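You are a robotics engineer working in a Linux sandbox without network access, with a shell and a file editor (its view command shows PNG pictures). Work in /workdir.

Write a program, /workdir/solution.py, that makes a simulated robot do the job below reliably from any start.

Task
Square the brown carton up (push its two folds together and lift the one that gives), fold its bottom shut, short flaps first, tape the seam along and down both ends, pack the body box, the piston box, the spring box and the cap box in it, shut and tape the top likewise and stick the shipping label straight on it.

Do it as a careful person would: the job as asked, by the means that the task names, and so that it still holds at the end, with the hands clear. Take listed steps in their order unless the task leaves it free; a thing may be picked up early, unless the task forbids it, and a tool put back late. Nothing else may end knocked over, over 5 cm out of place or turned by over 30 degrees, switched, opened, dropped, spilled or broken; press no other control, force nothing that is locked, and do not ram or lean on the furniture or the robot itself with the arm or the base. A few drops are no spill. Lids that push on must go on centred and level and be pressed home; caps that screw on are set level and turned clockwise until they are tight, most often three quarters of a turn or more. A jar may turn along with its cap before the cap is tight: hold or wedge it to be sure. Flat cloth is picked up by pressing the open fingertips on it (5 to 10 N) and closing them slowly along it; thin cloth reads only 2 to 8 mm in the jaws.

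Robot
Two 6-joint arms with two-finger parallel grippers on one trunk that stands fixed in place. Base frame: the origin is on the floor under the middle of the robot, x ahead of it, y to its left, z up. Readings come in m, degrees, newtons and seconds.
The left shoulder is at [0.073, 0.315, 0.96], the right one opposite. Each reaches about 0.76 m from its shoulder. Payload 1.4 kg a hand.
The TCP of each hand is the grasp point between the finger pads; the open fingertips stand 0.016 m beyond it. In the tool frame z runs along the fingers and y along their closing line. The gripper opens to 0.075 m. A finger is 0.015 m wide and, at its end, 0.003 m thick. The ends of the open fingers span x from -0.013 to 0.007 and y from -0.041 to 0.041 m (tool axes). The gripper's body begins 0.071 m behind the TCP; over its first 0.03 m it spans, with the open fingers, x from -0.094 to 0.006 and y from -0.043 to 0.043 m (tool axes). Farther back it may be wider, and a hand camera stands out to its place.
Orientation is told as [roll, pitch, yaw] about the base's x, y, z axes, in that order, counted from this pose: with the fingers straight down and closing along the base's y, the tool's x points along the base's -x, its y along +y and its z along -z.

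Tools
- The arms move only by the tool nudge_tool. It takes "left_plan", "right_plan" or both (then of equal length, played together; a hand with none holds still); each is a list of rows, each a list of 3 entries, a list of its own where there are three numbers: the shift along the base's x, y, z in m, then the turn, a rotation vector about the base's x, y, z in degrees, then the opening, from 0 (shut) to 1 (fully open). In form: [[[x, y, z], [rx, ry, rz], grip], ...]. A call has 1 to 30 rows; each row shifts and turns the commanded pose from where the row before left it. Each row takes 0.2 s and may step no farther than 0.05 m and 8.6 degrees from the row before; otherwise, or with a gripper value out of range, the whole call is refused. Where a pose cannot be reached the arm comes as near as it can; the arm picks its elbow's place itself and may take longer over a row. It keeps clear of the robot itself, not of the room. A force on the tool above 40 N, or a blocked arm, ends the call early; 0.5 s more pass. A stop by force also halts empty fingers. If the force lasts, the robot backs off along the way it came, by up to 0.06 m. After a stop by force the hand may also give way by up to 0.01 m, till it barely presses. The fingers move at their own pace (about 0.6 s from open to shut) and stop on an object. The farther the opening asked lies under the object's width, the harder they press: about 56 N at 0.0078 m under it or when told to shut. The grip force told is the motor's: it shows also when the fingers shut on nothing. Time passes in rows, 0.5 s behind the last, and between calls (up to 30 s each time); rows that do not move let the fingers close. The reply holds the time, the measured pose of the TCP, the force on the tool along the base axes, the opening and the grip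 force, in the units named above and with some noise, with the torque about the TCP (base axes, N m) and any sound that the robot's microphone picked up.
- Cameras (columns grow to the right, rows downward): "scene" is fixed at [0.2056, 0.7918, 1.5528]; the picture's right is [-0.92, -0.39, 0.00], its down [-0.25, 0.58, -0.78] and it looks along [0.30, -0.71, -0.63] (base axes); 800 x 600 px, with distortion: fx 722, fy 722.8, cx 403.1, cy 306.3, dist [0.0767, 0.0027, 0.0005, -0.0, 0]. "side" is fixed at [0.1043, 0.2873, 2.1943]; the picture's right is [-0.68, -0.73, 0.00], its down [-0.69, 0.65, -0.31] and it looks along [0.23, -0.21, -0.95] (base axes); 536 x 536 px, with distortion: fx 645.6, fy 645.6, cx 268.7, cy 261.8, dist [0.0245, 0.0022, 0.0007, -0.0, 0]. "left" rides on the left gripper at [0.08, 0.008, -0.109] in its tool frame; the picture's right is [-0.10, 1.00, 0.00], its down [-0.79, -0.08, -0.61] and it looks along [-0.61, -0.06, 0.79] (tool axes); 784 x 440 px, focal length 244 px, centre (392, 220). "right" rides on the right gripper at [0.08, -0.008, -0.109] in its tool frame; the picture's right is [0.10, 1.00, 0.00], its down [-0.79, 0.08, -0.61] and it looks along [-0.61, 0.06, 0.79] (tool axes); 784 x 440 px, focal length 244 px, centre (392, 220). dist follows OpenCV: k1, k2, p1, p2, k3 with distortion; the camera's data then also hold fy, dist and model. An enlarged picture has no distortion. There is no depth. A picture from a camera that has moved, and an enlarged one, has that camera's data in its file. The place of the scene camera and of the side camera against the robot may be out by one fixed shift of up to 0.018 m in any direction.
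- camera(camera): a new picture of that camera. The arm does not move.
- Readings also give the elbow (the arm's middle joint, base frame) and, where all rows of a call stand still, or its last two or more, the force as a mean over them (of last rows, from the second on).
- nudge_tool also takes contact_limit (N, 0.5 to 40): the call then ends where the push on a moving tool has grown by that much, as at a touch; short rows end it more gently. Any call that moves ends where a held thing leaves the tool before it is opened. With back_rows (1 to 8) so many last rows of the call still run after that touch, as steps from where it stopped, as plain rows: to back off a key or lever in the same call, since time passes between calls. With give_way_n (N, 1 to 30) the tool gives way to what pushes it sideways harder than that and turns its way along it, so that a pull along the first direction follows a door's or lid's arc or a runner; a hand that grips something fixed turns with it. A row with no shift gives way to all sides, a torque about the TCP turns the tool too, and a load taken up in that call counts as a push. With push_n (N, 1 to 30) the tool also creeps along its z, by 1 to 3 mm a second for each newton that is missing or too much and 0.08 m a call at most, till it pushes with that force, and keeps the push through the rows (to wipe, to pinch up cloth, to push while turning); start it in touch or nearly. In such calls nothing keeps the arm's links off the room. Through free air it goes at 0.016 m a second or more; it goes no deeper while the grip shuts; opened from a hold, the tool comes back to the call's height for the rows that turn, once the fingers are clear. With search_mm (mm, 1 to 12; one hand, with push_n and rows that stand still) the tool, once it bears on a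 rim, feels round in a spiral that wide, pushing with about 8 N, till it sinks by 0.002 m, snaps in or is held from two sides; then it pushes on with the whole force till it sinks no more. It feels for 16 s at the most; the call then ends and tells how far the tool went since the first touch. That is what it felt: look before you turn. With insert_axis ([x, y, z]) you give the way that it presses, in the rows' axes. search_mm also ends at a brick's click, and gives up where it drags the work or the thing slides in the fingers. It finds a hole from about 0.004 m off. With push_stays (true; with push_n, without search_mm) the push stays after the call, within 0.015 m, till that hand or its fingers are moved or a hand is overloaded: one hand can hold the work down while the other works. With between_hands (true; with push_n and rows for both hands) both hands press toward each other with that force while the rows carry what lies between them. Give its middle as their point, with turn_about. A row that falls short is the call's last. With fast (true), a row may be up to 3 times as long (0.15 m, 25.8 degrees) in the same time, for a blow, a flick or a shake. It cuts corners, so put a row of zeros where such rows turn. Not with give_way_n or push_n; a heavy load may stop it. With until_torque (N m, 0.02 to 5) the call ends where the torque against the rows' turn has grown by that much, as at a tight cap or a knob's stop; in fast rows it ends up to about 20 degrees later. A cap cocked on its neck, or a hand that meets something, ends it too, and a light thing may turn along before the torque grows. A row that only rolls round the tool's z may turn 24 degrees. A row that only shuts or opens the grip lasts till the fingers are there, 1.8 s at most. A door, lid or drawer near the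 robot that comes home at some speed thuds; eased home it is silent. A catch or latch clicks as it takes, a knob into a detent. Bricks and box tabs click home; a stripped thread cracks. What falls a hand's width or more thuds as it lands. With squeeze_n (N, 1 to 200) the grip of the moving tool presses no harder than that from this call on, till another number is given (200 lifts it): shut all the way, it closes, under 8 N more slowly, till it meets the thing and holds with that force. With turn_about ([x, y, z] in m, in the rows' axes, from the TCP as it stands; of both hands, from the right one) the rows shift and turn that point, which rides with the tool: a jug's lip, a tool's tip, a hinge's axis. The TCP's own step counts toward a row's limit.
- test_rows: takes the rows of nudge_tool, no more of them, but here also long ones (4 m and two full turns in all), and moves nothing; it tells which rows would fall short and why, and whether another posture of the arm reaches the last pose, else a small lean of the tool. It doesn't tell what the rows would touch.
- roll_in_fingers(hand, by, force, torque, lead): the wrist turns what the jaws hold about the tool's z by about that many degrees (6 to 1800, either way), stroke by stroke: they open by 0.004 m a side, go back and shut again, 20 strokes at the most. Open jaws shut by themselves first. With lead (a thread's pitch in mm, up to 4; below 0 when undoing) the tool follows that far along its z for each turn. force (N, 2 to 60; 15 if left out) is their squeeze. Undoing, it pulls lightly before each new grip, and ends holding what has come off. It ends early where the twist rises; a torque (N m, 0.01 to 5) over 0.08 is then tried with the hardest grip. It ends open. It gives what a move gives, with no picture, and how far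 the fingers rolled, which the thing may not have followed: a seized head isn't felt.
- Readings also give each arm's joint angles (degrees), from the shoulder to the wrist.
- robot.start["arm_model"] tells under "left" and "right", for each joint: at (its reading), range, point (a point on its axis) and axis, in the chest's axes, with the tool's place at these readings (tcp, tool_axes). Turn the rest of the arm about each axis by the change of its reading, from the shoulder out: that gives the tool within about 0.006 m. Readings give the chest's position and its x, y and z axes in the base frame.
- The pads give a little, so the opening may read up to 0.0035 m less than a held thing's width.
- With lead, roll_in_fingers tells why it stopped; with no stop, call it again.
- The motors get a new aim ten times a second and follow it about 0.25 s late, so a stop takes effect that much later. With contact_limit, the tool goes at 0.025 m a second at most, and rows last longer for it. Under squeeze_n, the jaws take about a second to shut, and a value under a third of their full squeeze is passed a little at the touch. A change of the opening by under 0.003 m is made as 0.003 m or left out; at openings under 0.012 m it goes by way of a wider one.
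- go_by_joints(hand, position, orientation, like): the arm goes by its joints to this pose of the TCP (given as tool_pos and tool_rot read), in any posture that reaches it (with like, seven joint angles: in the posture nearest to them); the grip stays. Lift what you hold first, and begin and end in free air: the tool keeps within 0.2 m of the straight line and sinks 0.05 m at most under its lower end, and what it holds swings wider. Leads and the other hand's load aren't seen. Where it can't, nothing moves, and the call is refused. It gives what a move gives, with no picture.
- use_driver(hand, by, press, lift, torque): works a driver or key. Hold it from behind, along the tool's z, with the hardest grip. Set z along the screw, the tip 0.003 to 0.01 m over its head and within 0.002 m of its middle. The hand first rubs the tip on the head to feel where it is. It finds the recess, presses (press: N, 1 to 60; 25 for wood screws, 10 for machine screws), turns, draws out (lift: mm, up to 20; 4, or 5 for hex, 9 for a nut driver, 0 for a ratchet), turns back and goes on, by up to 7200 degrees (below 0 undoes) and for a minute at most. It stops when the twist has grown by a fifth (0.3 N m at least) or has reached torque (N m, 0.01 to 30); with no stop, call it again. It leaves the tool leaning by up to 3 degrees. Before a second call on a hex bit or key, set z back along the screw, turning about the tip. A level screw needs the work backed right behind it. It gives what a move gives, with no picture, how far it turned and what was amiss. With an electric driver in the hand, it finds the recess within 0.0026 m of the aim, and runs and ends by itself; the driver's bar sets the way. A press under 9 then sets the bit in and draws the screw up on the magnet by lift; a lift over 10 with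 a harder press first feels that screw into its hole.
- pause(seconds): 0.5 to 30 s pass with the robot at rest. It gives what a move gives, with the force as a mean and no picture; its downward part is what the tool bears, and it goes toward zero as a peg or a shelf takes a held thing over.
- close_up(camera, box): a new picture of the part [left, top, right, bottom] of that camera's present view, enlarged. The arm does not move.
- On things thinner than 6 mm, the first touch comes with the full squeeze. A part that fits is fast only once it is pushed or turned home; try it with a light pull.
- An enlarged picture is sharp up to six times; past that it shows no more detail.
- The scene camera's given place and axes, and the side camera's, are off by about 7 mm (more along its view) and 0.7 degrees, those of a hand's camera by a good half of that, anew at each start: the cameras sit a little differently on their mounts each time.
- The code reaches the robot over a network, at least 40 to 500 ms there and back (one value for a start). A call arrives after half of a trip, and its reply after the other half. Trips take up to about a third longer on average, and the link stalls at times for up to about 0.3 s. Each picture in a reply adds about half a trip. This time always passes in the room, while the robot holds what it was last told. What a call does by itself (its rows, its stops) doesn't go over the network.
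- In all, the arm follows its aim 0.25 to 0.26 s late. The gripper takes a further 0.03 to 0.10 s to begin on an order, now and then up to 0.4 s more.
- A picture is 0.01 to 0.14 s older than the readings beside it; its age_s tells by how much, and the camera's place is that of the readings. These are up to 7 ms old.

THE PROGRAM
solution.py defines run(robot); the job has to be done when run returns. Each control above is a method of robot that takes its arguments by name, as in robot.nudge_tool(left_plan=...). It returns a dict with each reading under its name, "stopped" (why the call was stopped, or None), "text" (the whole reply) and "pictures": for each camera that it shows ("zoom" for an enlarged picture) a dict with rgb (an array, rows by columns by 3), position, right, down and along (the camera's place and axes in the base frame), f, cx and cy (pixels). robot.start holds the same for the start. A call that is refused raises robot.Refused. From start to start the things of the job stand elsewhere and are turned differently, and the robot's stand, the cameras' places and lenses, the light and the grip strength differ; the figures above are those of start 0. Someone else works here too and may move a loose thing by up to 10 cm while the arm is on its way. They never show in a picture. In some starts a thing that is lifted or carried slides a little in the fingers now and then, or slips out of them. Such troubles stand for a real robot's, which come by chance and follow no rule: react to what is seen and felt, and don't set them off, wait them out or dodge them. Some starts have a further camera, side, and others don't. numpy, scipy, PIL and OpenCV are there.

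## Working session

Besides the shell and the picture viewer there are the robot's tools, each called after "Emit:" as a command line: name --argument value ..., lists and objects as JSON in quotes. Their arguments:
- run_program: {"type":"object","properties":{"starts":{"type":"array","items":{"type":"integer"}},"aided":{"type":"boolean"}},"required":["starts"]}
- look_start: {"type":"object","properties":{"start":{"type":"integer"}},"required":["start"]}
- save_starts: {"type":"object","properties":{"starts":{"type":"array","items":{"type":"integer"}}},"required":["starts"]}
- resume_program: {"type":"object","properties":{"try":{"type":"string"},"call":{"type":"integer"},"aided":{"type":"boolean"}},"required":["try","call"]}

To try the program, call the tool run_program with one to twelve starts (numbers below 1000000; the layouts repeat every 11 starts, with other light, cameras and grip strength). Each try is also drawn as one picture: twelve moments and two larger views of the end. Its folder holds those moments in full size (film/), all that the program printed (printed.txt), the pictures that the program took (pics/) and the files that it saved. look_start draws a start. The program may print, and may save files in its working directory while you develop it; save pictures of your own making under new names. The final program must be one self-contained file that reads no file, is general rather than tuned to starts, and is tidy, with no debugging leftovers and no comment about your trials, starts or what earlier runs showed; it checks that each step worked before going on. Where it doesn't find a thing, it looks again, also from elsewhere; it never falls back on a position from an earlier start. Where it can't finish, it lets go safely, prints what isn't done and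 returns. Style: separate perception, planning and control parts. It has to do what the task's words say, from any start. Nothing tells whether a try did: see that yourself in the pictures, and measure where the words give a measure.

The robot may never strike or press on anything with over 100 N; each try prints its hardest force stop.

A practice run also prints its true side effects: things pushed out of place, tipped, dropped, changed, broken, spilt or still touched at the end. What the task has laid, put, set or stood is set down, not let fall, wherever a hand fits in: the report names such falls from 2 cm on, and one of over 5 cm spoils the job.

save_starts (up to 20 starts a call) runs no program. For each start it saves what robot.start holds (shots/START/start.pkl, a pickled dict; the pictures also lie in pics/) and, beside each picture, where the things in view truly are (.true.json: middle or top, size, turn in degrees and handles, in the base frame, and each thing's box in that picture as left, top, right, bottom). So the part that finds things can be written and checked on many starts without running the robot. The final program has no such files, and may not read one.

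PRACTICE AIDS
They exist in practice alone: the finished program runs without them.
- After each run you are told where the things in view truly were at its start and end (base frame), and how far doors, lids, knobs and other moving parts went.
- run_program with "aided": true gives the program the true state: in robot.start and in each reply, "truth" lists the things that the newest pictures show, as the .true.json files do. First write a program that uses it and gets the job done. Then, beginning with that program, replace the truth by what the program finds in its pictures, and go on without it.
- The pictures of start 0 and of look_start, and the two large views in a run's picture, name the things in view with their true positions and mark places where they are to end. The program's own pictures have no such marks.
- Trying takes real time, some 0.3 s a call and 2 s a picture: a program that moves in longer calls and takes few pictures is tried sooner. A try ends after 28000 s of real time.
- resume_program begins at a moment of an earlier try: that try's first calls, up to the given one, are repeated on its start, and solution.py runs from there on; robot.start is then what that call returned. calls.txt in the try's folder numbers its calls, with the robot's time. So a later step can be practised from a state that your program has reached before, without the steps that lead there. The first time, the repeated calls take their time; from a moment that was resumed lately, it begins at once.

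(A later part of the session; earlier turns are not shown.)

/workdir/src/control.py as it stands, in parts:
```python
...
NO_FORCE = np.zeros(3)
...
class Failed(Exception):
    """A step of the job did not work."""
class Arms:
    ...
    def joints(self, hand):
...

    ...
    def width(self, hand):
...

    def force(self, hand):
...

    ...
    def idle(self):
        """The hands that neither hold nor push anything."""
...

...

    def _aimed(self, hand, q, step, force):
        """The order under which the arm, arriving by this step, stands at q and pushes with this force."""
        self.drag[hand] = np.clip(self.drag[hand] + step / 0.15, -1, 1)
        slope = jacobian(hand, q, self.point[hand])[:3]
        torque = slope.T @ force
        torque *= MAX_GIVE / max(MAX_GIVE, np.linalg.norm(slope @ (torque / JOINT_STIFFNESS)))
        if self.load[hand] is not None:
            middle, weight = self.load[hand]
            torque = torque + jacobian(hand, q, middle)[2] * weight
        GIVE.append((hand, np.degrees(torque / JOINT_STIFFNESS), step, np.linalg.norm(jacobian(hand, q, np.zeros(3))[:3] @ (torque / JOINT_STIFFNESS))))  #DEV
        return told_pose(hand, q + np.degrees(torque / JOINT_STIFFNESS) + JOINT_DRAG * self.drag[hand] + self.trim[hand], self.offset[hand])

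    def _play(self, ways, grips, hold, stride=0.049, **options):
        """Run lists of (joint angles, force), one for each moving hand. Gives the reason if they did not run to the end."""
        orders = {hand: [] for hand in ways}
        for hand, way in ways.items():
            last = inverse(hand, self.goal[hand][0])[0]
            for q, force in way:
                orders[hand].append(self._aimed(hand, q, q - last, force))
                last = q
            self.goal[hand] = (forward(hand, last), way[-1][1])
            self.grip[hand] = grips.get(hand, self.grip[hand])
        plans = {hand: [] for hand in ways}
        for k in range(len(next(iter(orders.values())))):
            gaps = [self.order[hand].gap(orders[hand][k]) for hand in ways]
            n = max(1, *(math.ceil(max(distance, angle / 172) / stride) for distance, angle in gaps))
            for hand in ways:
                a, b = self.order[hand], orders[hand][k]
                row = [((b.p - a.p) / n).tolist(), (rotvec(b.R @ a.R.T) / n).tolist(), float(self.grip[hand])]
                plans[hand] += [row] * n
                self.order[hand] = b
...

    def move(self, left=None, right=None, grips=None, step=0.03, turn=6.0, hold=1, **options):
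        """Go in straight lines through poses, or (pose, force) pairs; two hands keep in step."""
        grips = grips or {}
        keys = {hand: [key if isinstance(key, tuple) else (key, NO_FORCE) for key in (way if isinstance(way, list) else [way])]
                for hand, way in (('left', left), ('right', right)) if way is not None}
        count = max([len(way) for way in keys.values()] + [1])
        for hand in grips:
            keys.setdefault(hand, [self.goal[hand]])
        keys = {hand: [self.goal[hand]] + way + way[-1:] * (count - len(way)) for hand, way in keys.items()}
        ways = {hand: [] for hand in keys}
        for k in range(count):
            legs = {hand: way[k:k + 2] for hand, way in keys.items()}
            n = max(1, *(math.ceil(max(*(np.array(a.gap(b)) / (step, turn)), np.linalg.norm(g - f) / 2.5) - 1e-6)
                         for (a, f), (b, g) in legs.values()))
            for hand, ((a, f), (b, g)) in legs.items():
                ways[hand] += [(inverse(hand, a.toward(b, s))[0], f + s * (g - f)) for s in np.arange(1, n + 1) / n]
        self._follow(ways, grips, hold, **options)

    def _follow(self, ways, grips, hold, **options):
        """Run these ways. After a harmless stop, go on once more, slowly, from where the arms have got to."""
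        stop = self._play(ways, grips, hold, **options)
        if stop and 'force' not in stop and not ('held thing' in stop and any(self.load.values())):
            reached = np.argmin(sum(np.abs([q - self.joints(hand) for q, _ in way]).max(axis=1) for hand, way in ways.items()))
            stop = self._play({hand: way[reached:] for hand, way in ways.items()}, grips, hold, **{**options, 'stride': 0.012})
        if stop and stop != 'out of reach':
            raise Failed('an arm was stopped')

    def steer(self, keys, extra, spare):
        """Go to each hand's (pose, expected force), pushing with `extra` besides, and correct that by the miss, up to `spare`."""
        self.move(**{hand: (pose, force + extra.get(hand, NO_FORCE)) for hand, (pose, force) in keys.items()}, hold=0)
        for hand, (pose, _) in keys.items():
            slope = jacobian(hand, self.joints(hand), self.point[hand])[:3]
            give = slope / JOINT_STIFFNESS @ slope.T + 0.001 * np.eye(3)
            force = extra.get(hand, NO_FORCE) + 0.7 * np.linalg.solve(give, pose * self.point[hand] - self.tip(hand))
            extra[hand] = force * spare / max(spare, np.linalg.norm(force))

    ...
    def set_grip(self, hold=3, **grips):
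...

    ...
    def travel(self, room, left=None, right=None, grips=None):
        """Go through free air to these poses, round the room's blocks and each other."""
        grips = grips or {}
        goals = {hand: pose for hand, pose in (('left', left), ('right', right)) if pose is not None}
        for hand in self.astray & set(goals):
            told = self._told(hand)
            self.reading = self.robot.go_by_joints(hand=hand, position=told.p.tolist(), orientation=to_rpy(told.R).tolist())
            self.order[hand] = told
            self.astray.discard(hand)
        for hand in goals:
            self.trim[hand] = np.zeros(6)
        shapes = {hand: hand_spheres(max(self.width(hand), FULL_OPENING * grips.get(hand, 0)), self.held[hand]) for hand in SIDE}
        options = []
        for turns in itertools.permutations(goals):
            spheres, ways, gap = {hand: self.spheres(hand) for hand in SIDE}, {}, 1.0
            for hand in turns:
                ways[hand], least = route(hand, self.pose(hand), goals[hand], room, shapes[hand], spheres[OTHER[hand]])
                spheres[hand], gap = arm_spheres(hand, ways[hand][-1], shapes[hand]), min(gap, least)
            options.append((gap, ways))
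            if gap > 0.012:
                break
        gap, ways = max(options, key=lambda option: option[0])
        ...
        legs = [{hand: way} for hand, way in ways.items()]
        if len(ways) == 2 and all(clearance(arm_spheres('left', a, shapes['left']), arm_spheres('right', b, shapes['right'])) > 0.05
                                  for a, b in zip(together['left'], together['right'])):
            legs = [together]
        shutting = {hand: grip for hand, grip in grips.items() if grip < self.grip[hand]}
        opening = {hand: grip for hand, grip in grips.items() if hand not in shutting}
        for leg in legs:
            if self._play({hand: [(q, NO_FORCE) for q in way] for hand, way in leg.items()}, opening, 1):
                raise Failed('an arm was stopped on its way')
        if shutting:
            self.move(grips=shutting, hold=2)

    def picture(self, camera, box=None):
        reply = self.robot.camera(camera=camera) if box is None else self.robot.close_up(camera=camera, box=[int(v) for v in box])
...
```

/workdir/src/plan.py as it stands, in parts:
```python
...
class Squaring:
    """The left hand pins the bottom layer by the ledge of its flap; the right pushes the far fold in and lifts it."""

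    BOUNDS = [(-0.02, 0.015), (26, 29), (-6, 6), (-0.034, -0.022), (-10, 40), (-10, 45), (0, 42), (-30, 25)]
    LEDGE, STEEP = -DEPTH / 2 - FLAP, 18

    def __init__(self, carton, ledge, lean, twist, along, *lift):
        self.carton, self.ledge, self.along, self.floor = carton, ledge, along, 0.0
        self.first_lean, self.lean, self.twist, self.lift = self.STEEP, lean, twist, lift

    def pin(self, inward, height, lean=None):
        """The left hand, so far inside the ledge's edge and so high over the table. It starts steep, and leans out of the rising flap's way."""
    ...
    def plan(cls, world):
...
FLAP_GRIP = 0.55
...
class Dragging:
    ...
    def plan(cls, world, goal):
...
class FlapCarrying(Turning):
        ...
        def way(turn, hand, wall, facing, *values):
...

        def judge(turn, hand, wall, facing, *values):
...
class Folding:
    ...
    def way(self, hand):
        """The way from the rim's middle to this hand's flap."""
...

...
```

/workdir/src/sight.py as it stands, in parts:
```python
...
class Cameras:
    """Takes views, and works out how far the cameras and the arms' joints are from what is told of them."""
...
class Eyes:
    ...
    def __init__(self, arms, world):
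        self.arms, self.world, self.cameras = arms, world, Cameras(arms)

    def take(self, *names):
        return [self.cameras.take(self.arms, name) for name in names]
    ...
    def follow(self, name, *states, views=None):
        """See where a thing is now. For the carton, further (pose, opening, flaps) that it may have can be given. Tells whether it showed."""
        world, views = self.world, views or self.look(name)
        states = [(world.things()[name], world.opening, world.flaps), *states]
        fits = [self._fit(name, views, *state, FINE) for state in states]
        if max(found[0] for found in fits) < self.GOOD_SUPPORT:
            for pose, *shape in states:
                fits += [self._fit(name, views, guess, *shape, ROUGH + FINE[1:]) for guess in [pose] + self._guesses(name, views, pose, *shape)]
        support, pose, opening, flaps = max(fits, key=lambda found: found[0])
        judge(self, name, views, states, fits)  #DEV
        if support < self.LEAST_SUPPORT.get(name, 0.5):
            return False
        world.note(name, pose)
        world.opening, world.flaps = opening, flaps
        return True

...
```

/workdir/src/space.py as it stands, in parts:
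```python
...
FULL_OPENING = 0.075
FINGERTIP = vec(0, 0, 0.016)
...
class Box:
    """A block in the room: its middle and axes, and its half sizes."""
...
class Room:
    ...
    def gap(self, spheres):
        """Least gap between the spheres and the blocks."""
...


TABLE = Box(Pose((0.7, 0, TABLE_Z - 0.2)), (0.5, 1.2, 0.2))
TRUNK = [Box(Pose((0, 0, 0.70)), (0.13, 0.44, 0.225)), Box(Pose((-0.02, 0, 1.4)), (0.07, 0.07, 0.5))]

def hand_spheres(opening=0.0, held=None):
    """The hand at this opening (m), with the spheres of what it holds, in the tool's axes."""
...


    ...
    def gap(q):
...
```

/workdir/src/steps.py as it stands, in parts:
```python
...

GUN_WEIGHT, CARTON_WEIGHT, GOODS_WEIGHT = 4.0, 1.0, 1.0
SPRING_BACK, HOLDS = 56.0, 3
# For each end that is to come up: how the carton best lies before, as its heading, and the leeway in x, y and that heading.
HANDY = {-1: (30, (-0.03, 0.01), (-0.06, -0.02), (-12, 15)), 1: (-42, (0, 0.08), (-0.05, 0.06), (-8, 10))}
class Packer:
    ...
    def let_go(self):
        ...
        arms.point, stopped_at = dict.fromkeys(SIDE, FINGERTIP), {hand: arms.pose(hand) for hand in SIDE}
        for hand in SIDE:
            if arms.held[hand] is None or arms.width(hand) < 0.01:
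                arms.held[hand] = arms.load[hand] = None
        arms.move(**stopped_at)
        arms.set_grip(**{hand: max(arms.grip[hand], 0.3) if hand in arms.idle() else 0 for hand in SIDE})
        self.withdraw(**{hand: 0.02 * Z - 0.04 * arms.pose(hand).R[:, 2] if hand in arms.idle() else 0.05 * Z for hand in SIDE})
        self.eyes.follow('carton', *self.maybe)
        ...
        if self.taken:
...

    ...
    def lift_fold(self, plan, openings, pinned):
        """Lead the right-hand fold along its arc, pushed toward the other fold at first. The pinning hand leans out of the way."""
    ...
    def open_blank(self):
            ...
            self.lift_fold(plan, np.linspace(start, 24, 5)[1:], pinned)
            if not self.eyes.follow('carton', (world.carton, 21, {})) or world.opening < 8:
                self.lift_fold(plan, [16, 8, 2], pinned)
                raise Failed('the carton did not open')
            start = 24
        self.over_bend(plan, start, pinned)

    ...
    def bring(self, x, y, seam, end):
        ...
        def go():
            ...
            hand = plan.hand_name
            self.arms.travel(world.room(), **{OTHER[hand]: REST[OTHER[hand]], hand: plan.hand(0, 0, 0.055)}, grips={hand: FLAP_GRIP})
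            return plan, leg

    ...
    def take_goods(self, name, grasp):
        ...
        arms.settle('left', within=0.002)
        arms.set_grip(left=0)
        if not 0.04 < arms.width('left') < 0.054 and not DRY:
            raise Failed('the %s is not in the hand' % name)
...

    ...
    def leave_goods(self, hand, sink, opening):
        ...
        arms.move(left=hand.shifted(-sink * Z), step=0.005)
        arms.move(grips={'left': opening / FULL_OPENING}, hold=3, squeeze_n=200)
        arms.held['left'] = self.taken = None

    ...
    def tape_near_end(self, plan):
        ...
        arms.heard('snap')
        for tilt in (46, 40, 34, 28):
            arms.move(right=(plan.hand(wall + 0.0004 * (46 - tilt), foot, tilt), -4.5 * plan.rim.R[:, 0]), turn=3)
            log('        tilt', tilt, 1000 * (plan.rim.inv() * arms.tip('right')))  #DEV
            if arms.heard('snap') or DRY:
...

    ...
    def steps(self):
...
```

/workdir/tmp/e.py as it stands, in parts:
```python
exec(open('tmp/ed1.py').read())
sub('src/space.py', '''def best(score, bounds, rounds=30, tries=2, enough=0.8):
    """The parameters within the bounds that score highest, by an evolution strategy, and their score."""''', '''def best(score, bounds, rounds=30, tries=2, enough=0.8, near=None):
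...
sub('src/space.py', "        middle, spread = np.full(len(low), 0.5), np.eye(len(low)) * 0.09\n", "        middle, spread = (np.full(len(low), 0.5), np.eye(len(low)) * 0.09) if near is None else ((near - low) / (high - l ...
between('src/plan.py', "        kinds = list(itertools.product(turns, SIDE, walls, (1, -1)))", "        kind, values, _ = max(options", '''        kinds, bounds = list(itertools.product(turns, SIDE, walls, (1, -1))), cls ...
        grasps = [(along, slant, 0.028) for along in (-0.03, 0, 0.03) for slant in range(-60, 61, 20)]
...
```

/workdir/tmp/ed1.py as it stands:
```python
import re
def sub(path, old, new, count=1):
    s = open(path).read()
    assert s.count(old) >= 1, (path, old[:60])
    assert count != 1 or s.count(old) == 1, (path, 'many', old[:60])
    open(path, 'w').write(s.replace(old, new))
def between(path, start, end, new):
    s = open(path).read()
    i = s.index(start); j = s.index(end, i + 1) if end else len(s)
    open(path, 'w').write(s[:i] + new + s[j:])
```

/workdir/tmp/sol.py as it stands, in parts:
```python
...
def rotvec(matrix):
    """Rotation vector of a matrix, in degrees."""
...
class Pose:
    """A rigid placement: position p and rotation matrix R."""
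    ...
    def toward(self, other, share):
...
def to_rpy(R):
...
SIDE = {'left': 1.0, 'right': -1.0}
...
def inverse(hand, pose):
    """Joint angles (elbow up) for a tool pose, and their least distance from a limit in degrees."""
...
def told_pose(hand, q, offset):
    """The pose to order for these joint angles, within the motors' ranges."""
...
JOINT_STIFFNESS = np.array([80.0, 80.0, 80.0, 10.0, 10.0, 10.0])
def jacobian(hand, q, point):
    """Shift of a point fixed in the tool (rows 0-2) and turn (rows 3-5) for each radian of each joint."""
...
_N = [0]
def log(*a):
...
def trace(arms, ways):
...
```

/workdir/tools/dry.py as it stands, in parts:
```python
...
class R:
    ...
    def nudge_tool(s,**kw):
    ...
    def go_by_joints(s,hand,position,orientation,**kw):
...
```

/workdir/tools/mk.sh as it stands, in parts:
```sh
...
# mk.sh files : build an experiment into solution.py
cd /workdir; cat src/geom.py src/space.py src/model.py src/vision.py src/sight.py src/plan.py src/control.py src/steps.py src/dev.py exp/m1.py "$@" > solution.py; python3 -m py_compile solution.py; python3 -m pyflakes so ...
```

```bash
cd /workdir; ls -t exp | head -12; grep -l "Labelling\|stick_label" exp/*.py; cat exp/d2.py exp/d3.py; grep -h "out of reach" runs/06[5-9]_start*/log.txt | cut -c1-330 | head -4; grep -h "STOP" runs/069_start*/log.txt | cut -c1-420 | sed -n '1p;3p;6p'; tail -n 22 runs/069_start42/log.txt | cut -c1-200
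```

```text
d3.py
d2.py
d1.py
m1.py
s1.py
j2.py
j4.py
j3.py
j1.py
l1.py
l2.py
a9.py
exp/l1.py
def run(robot):
    import os
    n = which(robot)
    job(robot, ('069_start%d' % (33 + n), 'turned-1'), 0, 0) if 0 else None
    P = begin(robot, ('069_start%d' % (33 + n), 'turned-1'))[0]
    P.seal()
def run(robot):
    n = which(robot)
    P = begin(robot, ('069_start%d' % (33 + n), 'square'))[0]
    w = P.world
    goal = standing_pose(*work_place(w, -1))
    for args in ((), (range(0, 360, 45), [(-0.03, 0.12), (-0.08, 0.08), (-30, 30)])):
        plan, mark = FlapCarrying.plan(w, goal, -1, *args)
        for pose in (plan.hand(0, 0, 0.055), plan.hand(0, 0)):
            q, m = inverse(plan.hand_name, pose)
            s = arm_spheres(plan.hand_name, q, FLAP_HAND)
            g = [Room(TRUNK).gap(s[i:i+1]) for i in range(len(s))]
            i = 7 + np.argmin(g[7:])
            log('   plan x', pose.p, q.round(), 'trunk gap', i, g[i], s[i], 'links', np.round(g[:14], 3), chain(plan.hand_name, q)[1].round(3).tolist())
   ! 101  ['right hand out of reach, approached as far as the arm can: row 21 (row 21: the arm would meet the other arm; short by 0.014 m and 4.0 degrees)']
   ! 160  ["right hand out of reach, approached as far as the arm can: row 19 (row 19: the arm would meet the robot's body; short by 0.008 m and 0.0 degrees)"]
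   ! 161  ["right hand out of reach, approached as far as the arm can: row 1 (row 1: the arm would meet the robot's body; short by 0.008 m and 1.0 degrees)"]
   ! 541  ['left hand out of reach, approached as far as the arm can: row 2 (row 2: the arm is stretched; short by 0.02 m and 3.0 degrees)']
   !! STOP 320 stopped in row 6 (right hand): the arm was blocked; the commanded pose is now the measured one ['stopped in row 6 (right hand): the arm was blocked; the commanded pose is now the measured one']
   !! STOP 326 stopped in row 8 (right hand): the arm was blocked; the commanded pose is now the measured one ['stopped in row 8 (right hand): the arm was blocked; the commanded pose is now the measured one']
   !! STOP 553 stopped in row 5 (left hand): the held thing left the tool; the commanded pose is now the measured one ['stopped in row 5 (left hand): the held thing left the tool; the commanded pose is now the measured one']
810 put_gun t1186 R 458 -318 854 e 2 1 -1/0 -1 -0 F -2 0 -4 w22
811 move t1188 R 457 -318 781 e 1 0 -1/0 -1 -0 F -0 1 -4 w22
812 move t1189 R 456 -319 773 e 0 -0 3/-0 -0 -0 F 0 1 1 w22
813 move t1191 R 456 -319 772 e -0 -0 3/-0 -0 -0 F -2 1 1 w53
814 move t1192 R 455 -318 848 e -1 0 3/-0 -0 -0 F 0 0 -0 w53
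   see 817 gun 0.71 (siscri) at [ 0.396 -0.332  0.769] h177 from prior [-5.  0.] 0.6 tilt 0 ERR -1.8 -2.8 0.0 | 0.0 0.0 -0.5
   see 820 carton 0.79/0.71 (siscle) at [ 0.566 -0.003  0.792] h156 from prior [2. 1.] 0.7 open 90/90 kb=90/86 fb=90/84 ERR -0.0 -0.7 2.1 | -0.1 0.0 0.3
== checkpoint top call 821
   cpu 26.144
   plan label (1, -1) [ 35.   30.7  25.   72.8 -55.    8. ] -0.19
822 go t1205 L 305 359 1030 e 5 -1 0/0 -0 0 F 0 0 -0 w0 | R 351 -458 848 e -1 0 0/1 0 0 F -1 0 1 w53
823 move t1207 R 351 -457 846 e -1 1 -2/1 1 1 F 0 -0 0 w26
   see 827 label 0.84 (siscleri) at [ 0.426 -0.48   0.815] h-107 from prior [ 0. -1.] 0.4 tilt 0 ERR -0.7 -0.9 0.5 | 0.0 0.0 0.1
   label goal [0.578 0.026 0.844] -113.518
828 move t1210 R 374 -466 819 e -2 0 -2/1 0 -0 F -1 -1 0 w26
829 move t1210 R 379 -468 824 e 4 -2 3/-1 -0 0 F -0 0 -2 w26
830 move t1211 R 376 -468 821 e 0 -2 0/-0 0 -0 F 1 -1 1 w26
831 move t1212 R 375 -466 819 e -1 -0 -1/-0 0 0 F -1 0 -0 w26
832 move t1215 R 381 -468 847 e 1 0 2/-0 -0 0 F -0 0 -1 w26
833 move t1216 R 378 -458 844 e 3 8 5/3 0 1 F -0 1 2 w0
   !! STOP 833 stopped in row 2 (right hand): the force on the tool passed its limit at 40 N (the readings are from after the ['stopped in row 2 (right hand): the force on the tool passed its limit at
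!! FAILED 833 an arm was stopped
```

```bash
cd /workdir; cat exp/l1.py; grep -n "label" -A14 runs/069_start43/log.txt | sed -n '/plan label/,$p' | cut -c1-170 | head -42; grep -h "STOP" runs/069_start42/log.txt | tail -1 | cut -c200-700
```

```text
def run(robot):
    P, arms, world, cp = begin(robot)
    try:
        P.stick_label(Pose((0.53, 0.06, 0.752), rot(Z, -10)))
        arms.travel(world.room(), left=REST['left']); P.look_label()
    except (Failed, AssertionError) as e:
        log('!! FAILED', e)
857:   plan label (1, 1) [ 39.2  30.   25.   37.1 -23.7 -86.2] -0.413
858-845 go t1311 L 300 358 1033 e -0 -2 3/0 0 0 F 1 -0 1 w0 | R 364 -298 843 e -1 3 -5/0 1 0 F -0 0 0 w53
859-846 move t1312 R 363 -298 842 e -2 3 -5/0 1 0 F 1 0 1 w26
860:   see 850 label 0.91 (siscleri) at [ 0.439 -0.32   0.815] h-106 from prior [0. 1.] 0.3 tilt 0 ERR -0.7 -3.6 0.5 | 0.0 0.0 0.1
861:   label goal [0.569 0.015 0.844] -114.291
862-851 move t1316 R 389 -305 818 e -0 3 -3/0 0 0 F -0 0 1 w26
863-852 move t1317 R 389 -307 818 e -1 1 -2/0 0 0 F 0 -0 -0 w26
864-853 move t1318 R 391 -309 822 e 1 -2 2/-0 -0 -0 F -0 0 -1 w26
865-854 move t1319 R 389 -308 817 e -1 -1 -3/-0 1 -0 F 0 -0 1 w26
866-855 move t1321 R 393 -309 846 e -2 0 -2/0 0 -0 F -0 0 -2 w26
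867-856 move t1323 R 391 -307 841 e 1 0 0/0 -0 0 F 1 -0 2 w0
868-857 move t1326 R 398 -311 925 e -3 0 -2/0 0 -0 F 1 0 -1 w0
869-858 lay_labe t1330 R 537 30 955 e -2 3 -2/-0 0 0 F -2 -2 0 w0
870-859 move t1331 R 537 31 928 e -1 4 -2/-0 0 0 F -1 1 1 w0
871-860 move t1332 R 538 28 925 e -1 1 -4/-0 0 0 F 1 1 0 w0
872-861 move t1333 R 538 27 926 e -1 0 -3/-0 0 0 F 1 1 -1 w0
873-862 move t1334 R 538 27 926 e -1 -0 -3/0 0 -0 F -0 0 -0 w0
874-863 move t1339 R 520 37 867 e 1 1 3/1 -0 0 F 1 0 -1 w0
875-   !! margin 864 left -8.0 [15. 79. 14. 57. 58. 73.]
--
899:   label [0.568, 0.017, 0.84] -114.0 0 [0.84, 0.841]
900:== checkpoint label call 886
901-   cpu 7.239
902-   plan turn [  0.441  -0.084 -45.082  22.01   -0.075] 1.51
903-887 put_gun_ t1402 L 301 360 1033 e 1 0 3/0 -0 0 F 1 -1 1 w0
904-888 <lambda> t1407 R 471 -130 844 e -2 2 -2/0 -0 0 F -2 -1 0 w52
905-   see 892 gun 0.68 (siscleri) at [ 0.417 -0.15   0.769] h-179 from prior [ 1. -0.] 0.8 tilt 0 ERR -1.2 -4.3 0.0 | 0.0 0.0 0.7
906-893 move t1410 R 473 -128 770 e -1 3 -1/0 -0 -0 F 1 0 0 w52
907-894 move t1412 R 473 -128 768 e -1 2 -3/-0 -0 -0 F 1 -1 2 w22
908-895 move t1414 R 473 -129 849 e -1 2 -7/-0 -0 0 F -1 -1 -4 w22
909-896 put_gun t1420 R 387 -54 852 e -1 5 -1/1 0 0 F 1 2 -4 w22
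910-897 move t1422 R 385 -55 778 e -3 4 -3/0 1 -0 F 0 -1 -3 w22
911-898 move t1423 R 386 -60 776 e -1 -2 -5/-0 1 -0 F 1 2 -5 w22
912-899 move t1424 R 386 -60 778 e -1 -1 -2/-0 0 0 F 0 1 -5 w22
913-900 move t1425 R 381 -59 769 e -6 -1 1/-0 2 1 F -1 -0 5 w22
914-901 move t1428 R 381 -59 770 e -7 -1 1/0 2 0 F 0 -0 -0 w53
t 40 N (the readings are from after the stop); the commanded pose is now the me']
```

```bash
cd /workdir; ls runs/069_start43/ | grep -v "^see_\|^cp_" | head -20; ls runs/069_start43/pics | tail -8; sed -n 25,108p src/vision.py
```

```text
calls.txt
film
film.png
log.txt
pics
printed.txt
solution.py
z361.pkl
z361.png
z842.pkl
z842.png
z885.pkl
z885.png
957_side.json
957_side.png
958_scene.json
958_scene.png
959_left.json
959_left.png
960_right.json
960_right.png
class View:
    """A picture, with the place and axes (right, down, along) of its camera and the spheres of the arms that hide parts of it."""

    def __init__(self, camera, picture, spheres, white=None):
        self.camera, self.spheres = camera, spheres
        self.pose = self.given = picture_pose(picture)
        self.focus = vec(picture['f'], picture.get('fy', picture['f']))
        self.centre = vec(picture['cx'], picture['cy'])
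        self.bend = (list(picture.get('dist', ())) + [0.0] * 2)[:2]
        self.rgb, self.size = np.array(picture['rgb'], np.uint8), vec(*picture['rgb'].shape[1::-1])
        self.white = self._white(self._tint()[::4, ::4].reshape(-1, 3)) if white is None else white
        self._shares = {}

    def _tint(self):
        logs = np.log(cv2.GaussianBlur(self.rgb.astype(np.float32), (0, 0), 0.6) + 6)
        return np.dstack([logs[..., 0] - logs[..., 1], logs[..., 1] - logs[..., 2], logs.mean(axis=2)])

    @staticmethod
    def _white(tints):
        """The tint of the plain, light surfaces that fill much of any picture."""
        light = tints[tints[:, 2] > np.percentile(tints[:, 2], 40)]
        white = np.zeros(3)
        for limit in (0.3, 0.2, 0.12):
            near = light[np.hypot(*(light[:, :2] - white[:2]).T) < limit]
            white = np.median(near, axis=0) if len(near) > 20 else white
        return white

    def _share(self, colour):
        """How much each pixel is of this colour, or how light it is, from 0 to 255."""
        if colour not in self._shares:
            a, b, light = np.moveaxis(self._tint() - self.white.astype(np.float32), 2, 0)
            strength = np.hypot(a, b)
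            if colour == 'light':
                share = ramp(light + 0.8, 2.5)
            elif colour == 'dark':
                share = ramp(-0.55 - light, 0.7) * ramp(0.27 - strength, 0.1)
            elif colour == 'white':
                share = ramp(light + 0.5, 1.0) * ramp(0.19 - strength, 0.15)
            else:
                hue, spread, weakest = COLOURS[colour]
                off = np.abs(wrap(np.degrees(np.arctan2(b, a)) - hue))
                share = ramp(spread - off, 8) * ramp(strength - weakest, 0.7 * weakest)
            self._shares[colour] = np.round(255 * share).astype(np.uint8)
        return self._shares[colour]

    def depth(self, points):
        return (points - self.pose.p) @ self.pose.R[:, 2]

    def project(self, points, pose=None):
        pose = pose or self.pose
        local = (np.atleast_2d(points) - pose.p) @ pose.R
        flat = local[:, :2] / np.maximum(local[:, 2:], 0.01)
        if self.bend[0]:
            square = np.minimum((flat ** 2).sum(axis=1, keepdims=True), 2)
            flat = flat * (1 + self.bend[0] * square + self.bend[1] * square ** 2)
        return self.centre + self.focus * flat

    def rays(self, pixels):
        bent = flat = (np.atleast_2d(pixels) - self.centre) / self.focus
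        for _ in range(4 if self.bend[0] else 0):
            square = np.minimum((flat ** 2).sum(axis=1, keepdims=True), 2)
            flat = bent / (1 + self.bend[0] * square + self.bend[1] * square ** 2)
        rays = np.column_stack([flat, np.ones(len(flat))]) @ self.pose.R.T
        return rays / np.linalg.norm(rays, axis=1, keepdims=True)

    def share(self, colour, pixels):
        """How much the picture is of this colour at these places (rows by columns by 2), from 0 to 1; not a number beyond its border."""
        shares = cv2.remap(self._share(colour), pixels.astype(np.float32), None, cv2.INTER_LINEAR) / 255
        return np.where(np.all((pixels >= 0) & (pixels <= self.size - 1), axis=2), shares, np.nan)

    def shows(self, points, boxes):
        """Which of the points are in the picture, with none of the blocks and no arm in front of them."""
        pixels, eye = self.project(points), self.pose.p
        shown = (self.depth(points) > 0.03) & np.all((pixels > 2) & (pixels < self.size - 3), axis=1)
        distance = np.linalg.norm(points[shown] - eye, axis=1)
        rays = (points[shown] - eye) / distance[:, None]
        middles, radii = self.spheres[:, :3] - eye, self.spheres[:, 3] + 0.004
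        square = (middles ** 2).sum(axis=1)
        along = rays @ middles.T
        nearest = np.clip(along, 0, distance[:, None])
        hidden = (square - nearest * (2 * along - nearest) < radii ** 2) & (square > (radii + 0.016) ** 2)
        shown[shown] = ~hidden.any(axis=1) & (hits(boxes, eye, rays).min(axis=0) > distance - 0.003)
        return shown
```

```bash
cd /workdir; ls runs/069_start43/pics | sed -n '/^8[4-9]/p' | tr '\n' ' '; python3 tools/mont.py tmp/m.png 2 640 runs/069_start43/z885.png runs/069_start43/pics/958_scene.png runs/069_start43/pics/957_side.png runs/069_start43/pics/850_right.png
```

```text
867_side.json 867_side.png 868_scene.json 868_scene.png 869_right.json 869_right.png 870_side.json 870_side.png 871_scene.json 871_scene.png 872_left.json 872_left.png 873_right.json 873_right.png 874_zoom.json 874_zoom.png 878_side.json 878_side.png 879_scene.json 879_scene.png 880_left.json 880_left.png 881_right.json 881_right.png Traceback (most recent call last):
  File "/workdir/tools/mont.py", line 5, in <module>
    ims=[Image.open(f).convert('RGB') for f in sys.argv[4:]]
         ~~~~~~~~~~^^^
    fp = builtins.open(filename, "rb")
FileNotFoundError: [Errno 2] No such file or directory: 'runs/069_start43/pics/850_right.png'
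```

View /workdir/tmp/m.png

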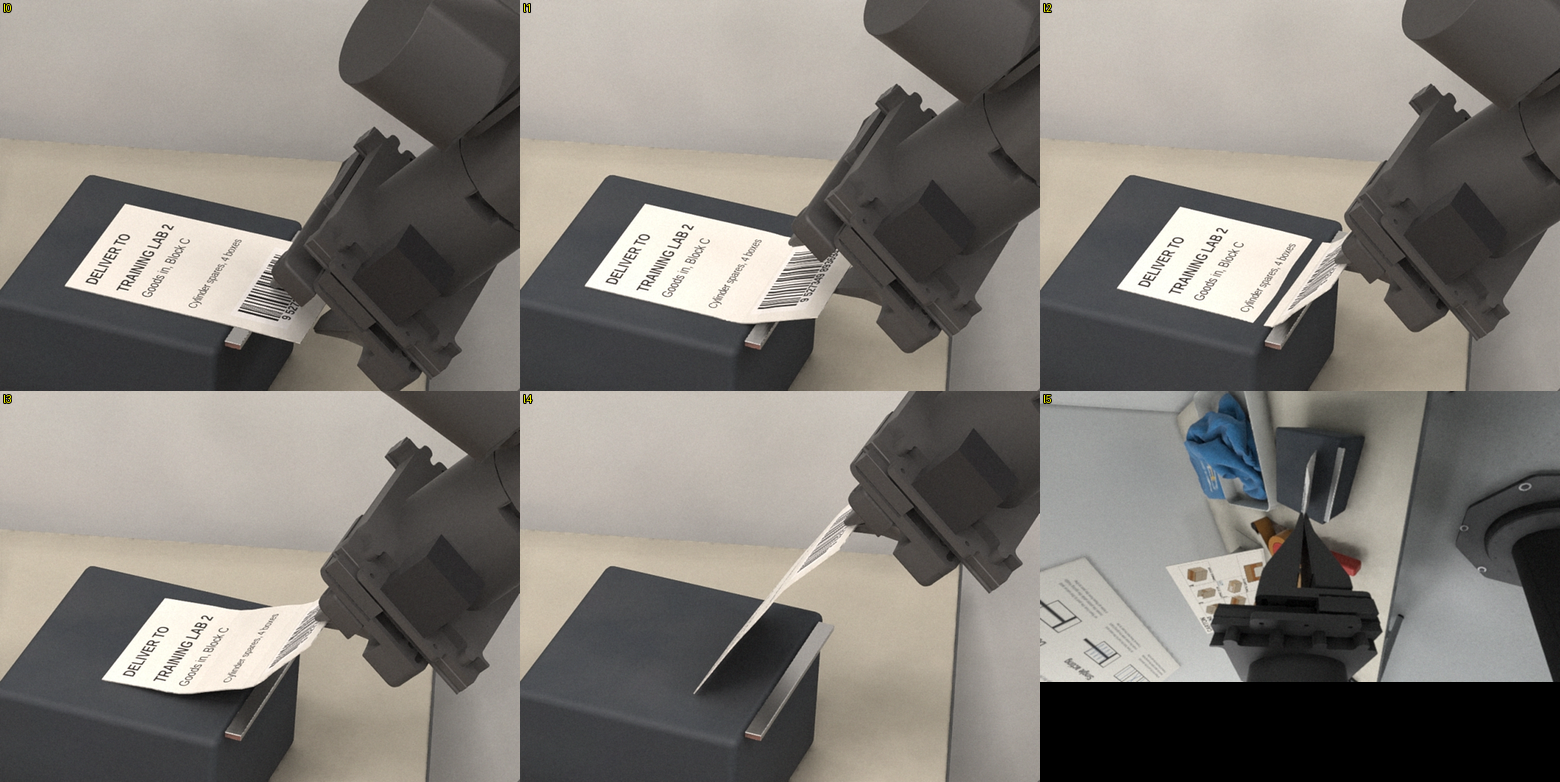

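```bash
cd /workdir; cp -r src old/v69; cat > tmp/e70.py <<'EOF'
exec(open('tmp/ed1.py').read())
C, S, P, V, G = 'src/control.py', 'src/steps.py', 'src/plan.py', 'src/sight.py', 'src/space.py'
# control: stops
sub(C, '''        if self.load[hand] is not None:
            middle, weight = self.load[hand]
            torque = torque + jacobian(hand, q, middle)[2] * weight
        GIVE''', '''        torque = torque + self._bearing(hand, q)
        GIVE''')
sub(C, '''    def _aimed(self, hand''', '''    def _bearing(self, hand, q):
        """The joints' torques that carry the hand's load."""
        middle, weight = self.load[hand] or (FINGERTIP, 0.0)
        return jacobian(hand, q, middle)[2] * weight

    def _rebase(self, hand):
        """A stop makes the arm's pose its order; a load has pulled it down a little since."""
        q = self.joints(hand)
        self.order[hand] = told_pose(hand, q + np.degrees(self._bearing(hand, q) / JOINT_STIFFNESS), self.offset[hand])
        self.goal[hand] = self.pose(hand), NO_FORCE
        self.astray.add(hand)

    def _regain(self, hand):
        """Make sure of the order of an arm in free air that has been stopped."""
        order = self.order[hand]
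        try:
            self.reading = self.robot.go_by_joints(hand=hand, position=order.p.tolist(), orientation=to_rpy(order.R).tolist())
            self.astray.discard(hand)
        except self.robot.Refused:
            pass
        log('   ! regain', _N[0], hand, hand not in self.astray, self.pose(hand).gap(self.goal[hand][0]))  #DEV

    def _aimed(self, hand''')
between(C, "        plans = {hand: [] for hand in ways}", "    def move(self", '''        plans, passed = {hand: [] for hand in ways}, {hand: [] for hand in ways}
        for k in range(len(next(iter(orders.values())))):
            gaps = [self.order[hand].gap(orders[hand][k]) for hand in ways]
            n = max(1, *(math.ceil(max(distance, angle / 172) / stride) for distance, angle in gaps))
            for hand in ways:
                a, b = self.order[hand], orders[hand][k]
                plans[hand] += [[((b.p - a.p) / n).tolist(), (rotvec(b.R @ a.R.T) / n).tolist(), float(self.grip[hand])]] * n
                passed[hand] += [a.toward(b, (i + 1) / n) for i in range(n)]
                self.order[hand] = b
        for hand in ways:
            plans[hand] += [[[0.0] * 3, [0.0] * 3, float(self.grip[hand])]] * hold
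        for k in range(0, len(next(iter(plans.values()))), 30):
            self.reading = self.robot.nudge_tool(**{hand + '_plan': plans[hand][k:k + 30] for hand in ways}, **options)
            text = self.reading['text']
            self.sounds += ''.join(line for line in text.splitlines() if line.startswith('heard'))
            if self.reading['stopped'] or 'out of reach' in text:
                self.order.update({hand: passed[hand][:k + 30][-1] for hand in ways})
                for hand in SIDE:
                    if self.reading['stopped'] or hand + ' hand out of reach' in text:
                        self._rebase(hand)
                trace(self, ways)  #DEV
                return self.reading['stopped'] or 'out of reach'
        trace(self, ways)  #DEV

''')
between(C, "    def _follow(self", "    def steer", '''    def _follow(self, ways, grips, hold, **options):
        """Run these ways. After a harmless stop, go on once more, slowly, from where the arms have got to."""
        pushing = {hand: (inverse(hand, pose)[0], force) for hand, (pose, force) in self.goal.items() if force.any()}
        stop = self._play(ways, grips, hold, **options)
        if stop and 'force' not in stop and not ('held thing' in stop and any(self.load.values())):
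            reached = np.argmin(sum(np.abs([q - self.joints(hand) for q, _ in way]).max(axis=1) for hand, way in ways.items()))
            rest = {hand: way[reached:] for hand, way in ways.items()}
            kept = {hand: [key] * len(next(iter(rest.values()))) for hand, key in pushing.items()}
            stop = self._play({**kept, **rest}, grips, hold, **{**options, 'stride': 0.012})
        if stop and stop != 'out of reach':
            raise Failed('an arm was stopped')

''')
between(C, "        for hand in self.astray & set(goals):", "        shapes = {hand: hand_spheres(max", '''        for hand in goals:
            self.trim[hand] = np.zeros(6)
            if hand in self.astray:
                self._regain(hand)
''')
sub(C, '''                raise Failed('an arm was stopped on its way')
''', '''                raise Failed('an arm was stopped on its way')
        for hand, pose in goals.items():
            if self.pose(hand).gap(pose)[0] > 0.025:
                self._regain(hand)
''')
# trunk margin
sub(G, "TRUNK = [Box(Pose((0, 0, 0.70)), (0.13, 0.44, 0.225)),", "TRUNK = [Box(Pose((0, 0, 0.70)), (0.142, 0.452, 0.237)),")
# squaring
sub(P, "BOUNDS = [(-0.02, 0.015), (26, 29), (-6, 6),", "BOUNDS = [(-0.024, -0.018), (26, 29), (0, 6),")
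sub(V, "self.arms, self.world, self.cameras = arms, world, Cameras(arms)\n", "self.arms, self.world, self.cameras = arms, world, Cameras(arms)\n        self.support = 0.0  # the share of the outline that showed of the thing followed last\n")
sub(V, '''        support, pose, opening, flaps = max(fits, key=lambda found: found[0])
        judge(self, name, views, states, fits)  #DEV
        if support <''', '''        self.support, pose, opening, flaps = max(fits, key=lambda found: found[0])
        judge(self, name, views, states, fits)  #DEV
        if self.support <''')
sub(S, '''            if not self.eyes.follow('carton', (world.carton, 21, {})) or world.opening < 8:
                self.lift_fold(plan, [16, 8, 2], pinned)
''', '''            self.eyes.follow('carton', (world.carton, 21, {}))
            if world.opening < 8 or self.eyes.support < 0.7:
                self.lift_fold(plan, [16, 8, 2], pinned)
                world.opening = 2.0
''')
# goods
sub(S, "GUN_WEIGHT, CARTON_WEIGHT, GOODS_WEIGHT = 4.0, 1.0, 1.0\n", "GUN_WEIGHT, CARTON_WEIGHT, GOODS_WEIGHT = 4.0, 1.0, 1.0\nGOODS_SQUEEZE, FULL_SQUEEZE = 32, 200\n")
sub(S, '''        arms.set_grip(left=0)
        if not 0.04 < arms.width('left') < 0.054''', '''        arms.move(grips={'left': 0}, hold=6, squeeze_n=GOODS_SQUEEZE)
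        if not 0.04 < arms.width('left') < 0.054''')
sub(S, "hold=3, squeeze_n=200)", "hold=3, squeeze_n=FULL_SQUEEZE)")
sub(S, '''        arms.set_grip(**{hand: max(arms.grip[hand], 0.3) if hand in arms.idle() else 0 for hand in SIDE})
''', '''        for hand in SIDE:
            if hand in arms.idle():
                arms.move(grips={hand: min(1.0, (arms.width(hand) + 0.02) / FULL_OPENING)}, hold=3, squeeze_n=FULL_SQUEEZE)
            else:
                arms.set_grip(**{hand: 0})
''')
# cut
between(S, "        for tilt in (46, 40, 34, 28):", "            log('        tilt'", '''        for tilt, press in ((48, 3.0), (42, 3.0), (37, 3.0), (34, 4.5), (28, 4.5)):
            arms.move(right=(plan.hand(wall + 0.0004 * (46 - tilt), foot, tilt), -press * plan.rim.R[:, 0]), turn=1.5)
''')
sub(S, "hand: plan.hand(0, 0, 0.055)}, grips={hand: FLAP_GRIP})", "hand: plan.hand(0, 0, 0.05)}, grips={hand: FLAP_GRIP})")
EOF
python3 tmp/e70.py; grep -h "tilt [0-9]* \[" -B2 runs/069_start4[23]/log.txt | cut -c1-150 | head -24; grep -h "see.*carton" -A0 runs/069_start3[3-9]/log.txt runs/069_start4*/log.txt | grep -E "open (1[0-9]|2[0-9]|[0-9])/(1[0-9]|2[0-9])" | cut -c1-110
```

```text
        roller [115.083   0.846 -47.012] shift [0.516 0.102 4.432]
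322 move t540 R 274 69 1022 e -0 -2 -1/0 -1 -1 F -3 -1 -6 w22
        tilt 46 [114.248   2.188 -49.022]
323 move t541 R 290 64 1034 e 1 -3 0/-0 -1 -1 F -3 1 -5 w22
   ! 323  ['heard: snap']
        tilt 40 [114.039   2.317 -47.572]
--
804 move t1170 R 346 91 952 e 0 -2 1/0 -1 -0 F -4 1 -6 w22
   ! 804  ['heard: snap, rip']
        tilt 46 [118.875   1.831 -48.646]
--
        roller [112.19   -1.566 -40.113] shift [-1.959  2.413  6.847]
343 move t600 R 274 97 1029 e -0 -2 4/1 -1 -0 F -3 2 -5 w22
        tilt 46 [111.685   1.887 -42.231]
344 move t601 R 289 92 1042 e 1 -3 5/1 -2 -1 F -4 0 -5 w22
        tilt 40 [111.308   2.685 -40.5  ]
345 move t602 R 304 88 1052 e -0 -2 5/0 -2 -0 F -5 1 -6 w22
   ! 345  ['heard: snap']
        tilt 34 [112.498   1.516 -39.714]
--
824 move t1271 R 362 135 953 e -2 0 3/0 -1 1 F -4 2 -5 w22
   ! 824  ['heard: snap, rip, snap, rip']
        tilt 46 [112.041   0.659 -48.452]
   see 144 carton 0.51/0.94 (sisc) at [0.608 0.066 0.742] h-111 from prior [2. 2.] 0.8 open 20/20  ERR 0.4 -1.
   see 146 carton 0.40/0.42/0.40/0.40/0.40/0.42/0.42/0.42 (sisc) at [ 0.544 -0.015  0.742] h-90 from prior [ 5
   see 211 carton 0.37/0.40/0.37/0.37/0.37/0.39/0.39/0.39 (sisc) at [ 0.55  -0.014  0.742] h-90 from prior [ 4
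   see 278 carton 0.38/0.40/0.38/0.38/0.38/0.39/0.42/0.42 (sisc) at [ 0.551 -0.012  0.742] h-91 from prior [ 8
   see 408 carton 0.43/0.47/0.43/0.43/0.43/0.46/0.46/0.46 (sisc) at [ 0.551 -0.011  0.742] h-91 from prior [ 5
   see 473 carton 0.36/0.36/0.37/0.36/0.37/0.37/0.40/0.40 (sisc) at [ 0.557 -0.012  0.742] h-91 from prior [ 7
   see 145 carton 0.45/0.95 (sisc) at [0.51  0.078 0.742] h-91 from prior [3. 3.] 1.2 open 20/20  ERR 0.1 -1.0
   see 147 carton 0.51/0.97 (sisc) at [0.558 0.127 0.742] h-102 from prior [2. 2.] 0.8 open 21/21  ERR 0.2 -1.
   see 169 carton 0.18/0.21/0.14/0.14/0.19/0.19/0.17/0.29 (sisc) at [0.557 0.041 0.742] h-85 from prior [ 8. 1
   see 248 carton 0.19/0.28/0.16/0.16/0.21/0.28/0.28/0.30 (sisc) at [0.554 0.032 0.742] h-87 from prior [ 7. 1
   see 322 carton 0.46/0.96 (sisc) at [0.547 0.027 0.742] h-91 from prior [2. 3.] 0.9 open 17/17  ERR 0.2 -2.1
   see 149 carton 0.44/0.97 (sisc) at [0.549 0.126 0.742] h-92 from prior [3. 3.] 0.9 open 18/20  ERR 0.6 -1.5
   see 148 carton 0.45/0.95 (sisc) at [0.521 0.127 0.742] h-93 from prior [1. 3.] 0.7 open 18/19  ERR -0.9 -1.
   see 216 carton 0.53/0.60/0.53/0.53/0.53/0.61/0.60/0.61 (sisc) at [0.551 0.021 0.742] h-94 from prior [4. 5.
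   see 291 carton 0.51/0.52/0.51/0.51/0.51/0.42/0.42/0.42 (sisc) at [0.549 0.022 0.742] h-91 from prior [2. 5.
   see 367 carton 0.50/0.62/0.50/0.50/0.50/0.62/0.62/0.62 (sisc) at [0.549 0.021 0.742] h-91 from prior [1. 3.
   see 452 carton 0.51/0.62/0.51/0.51/0.51/0.62/0.62/0.62 (sisc) at [0.556 0.02  0.742] h-95 from prior [2. 4.
   see 517 carton 0.54/0.57/0.54/0.54/0.54/0.57/0.57/0.57 (sisc) at [0.55  0.023 0.742] h-91 from prior [3. 5.
   see 157 carton 0.50/0.97 (sisc) at [0.563 0.076 0.742] h-104 from prior [2. 2.] 0.9 open 21/21  ERR -0.1 -0
   see 147 carton 0.46/0.91 (sisc) at [ 0.574 -0.015  0.742] h-110 from prior [3. 3.] 1.6 open 22/22  ERR -0.0
   see 162 carton 0.47/0.97 (sisc) at [0.583 0.174 0.742] h-110 from prior [2. 2.] 0.7 open 20/21  ERR 0.0 -0.
```

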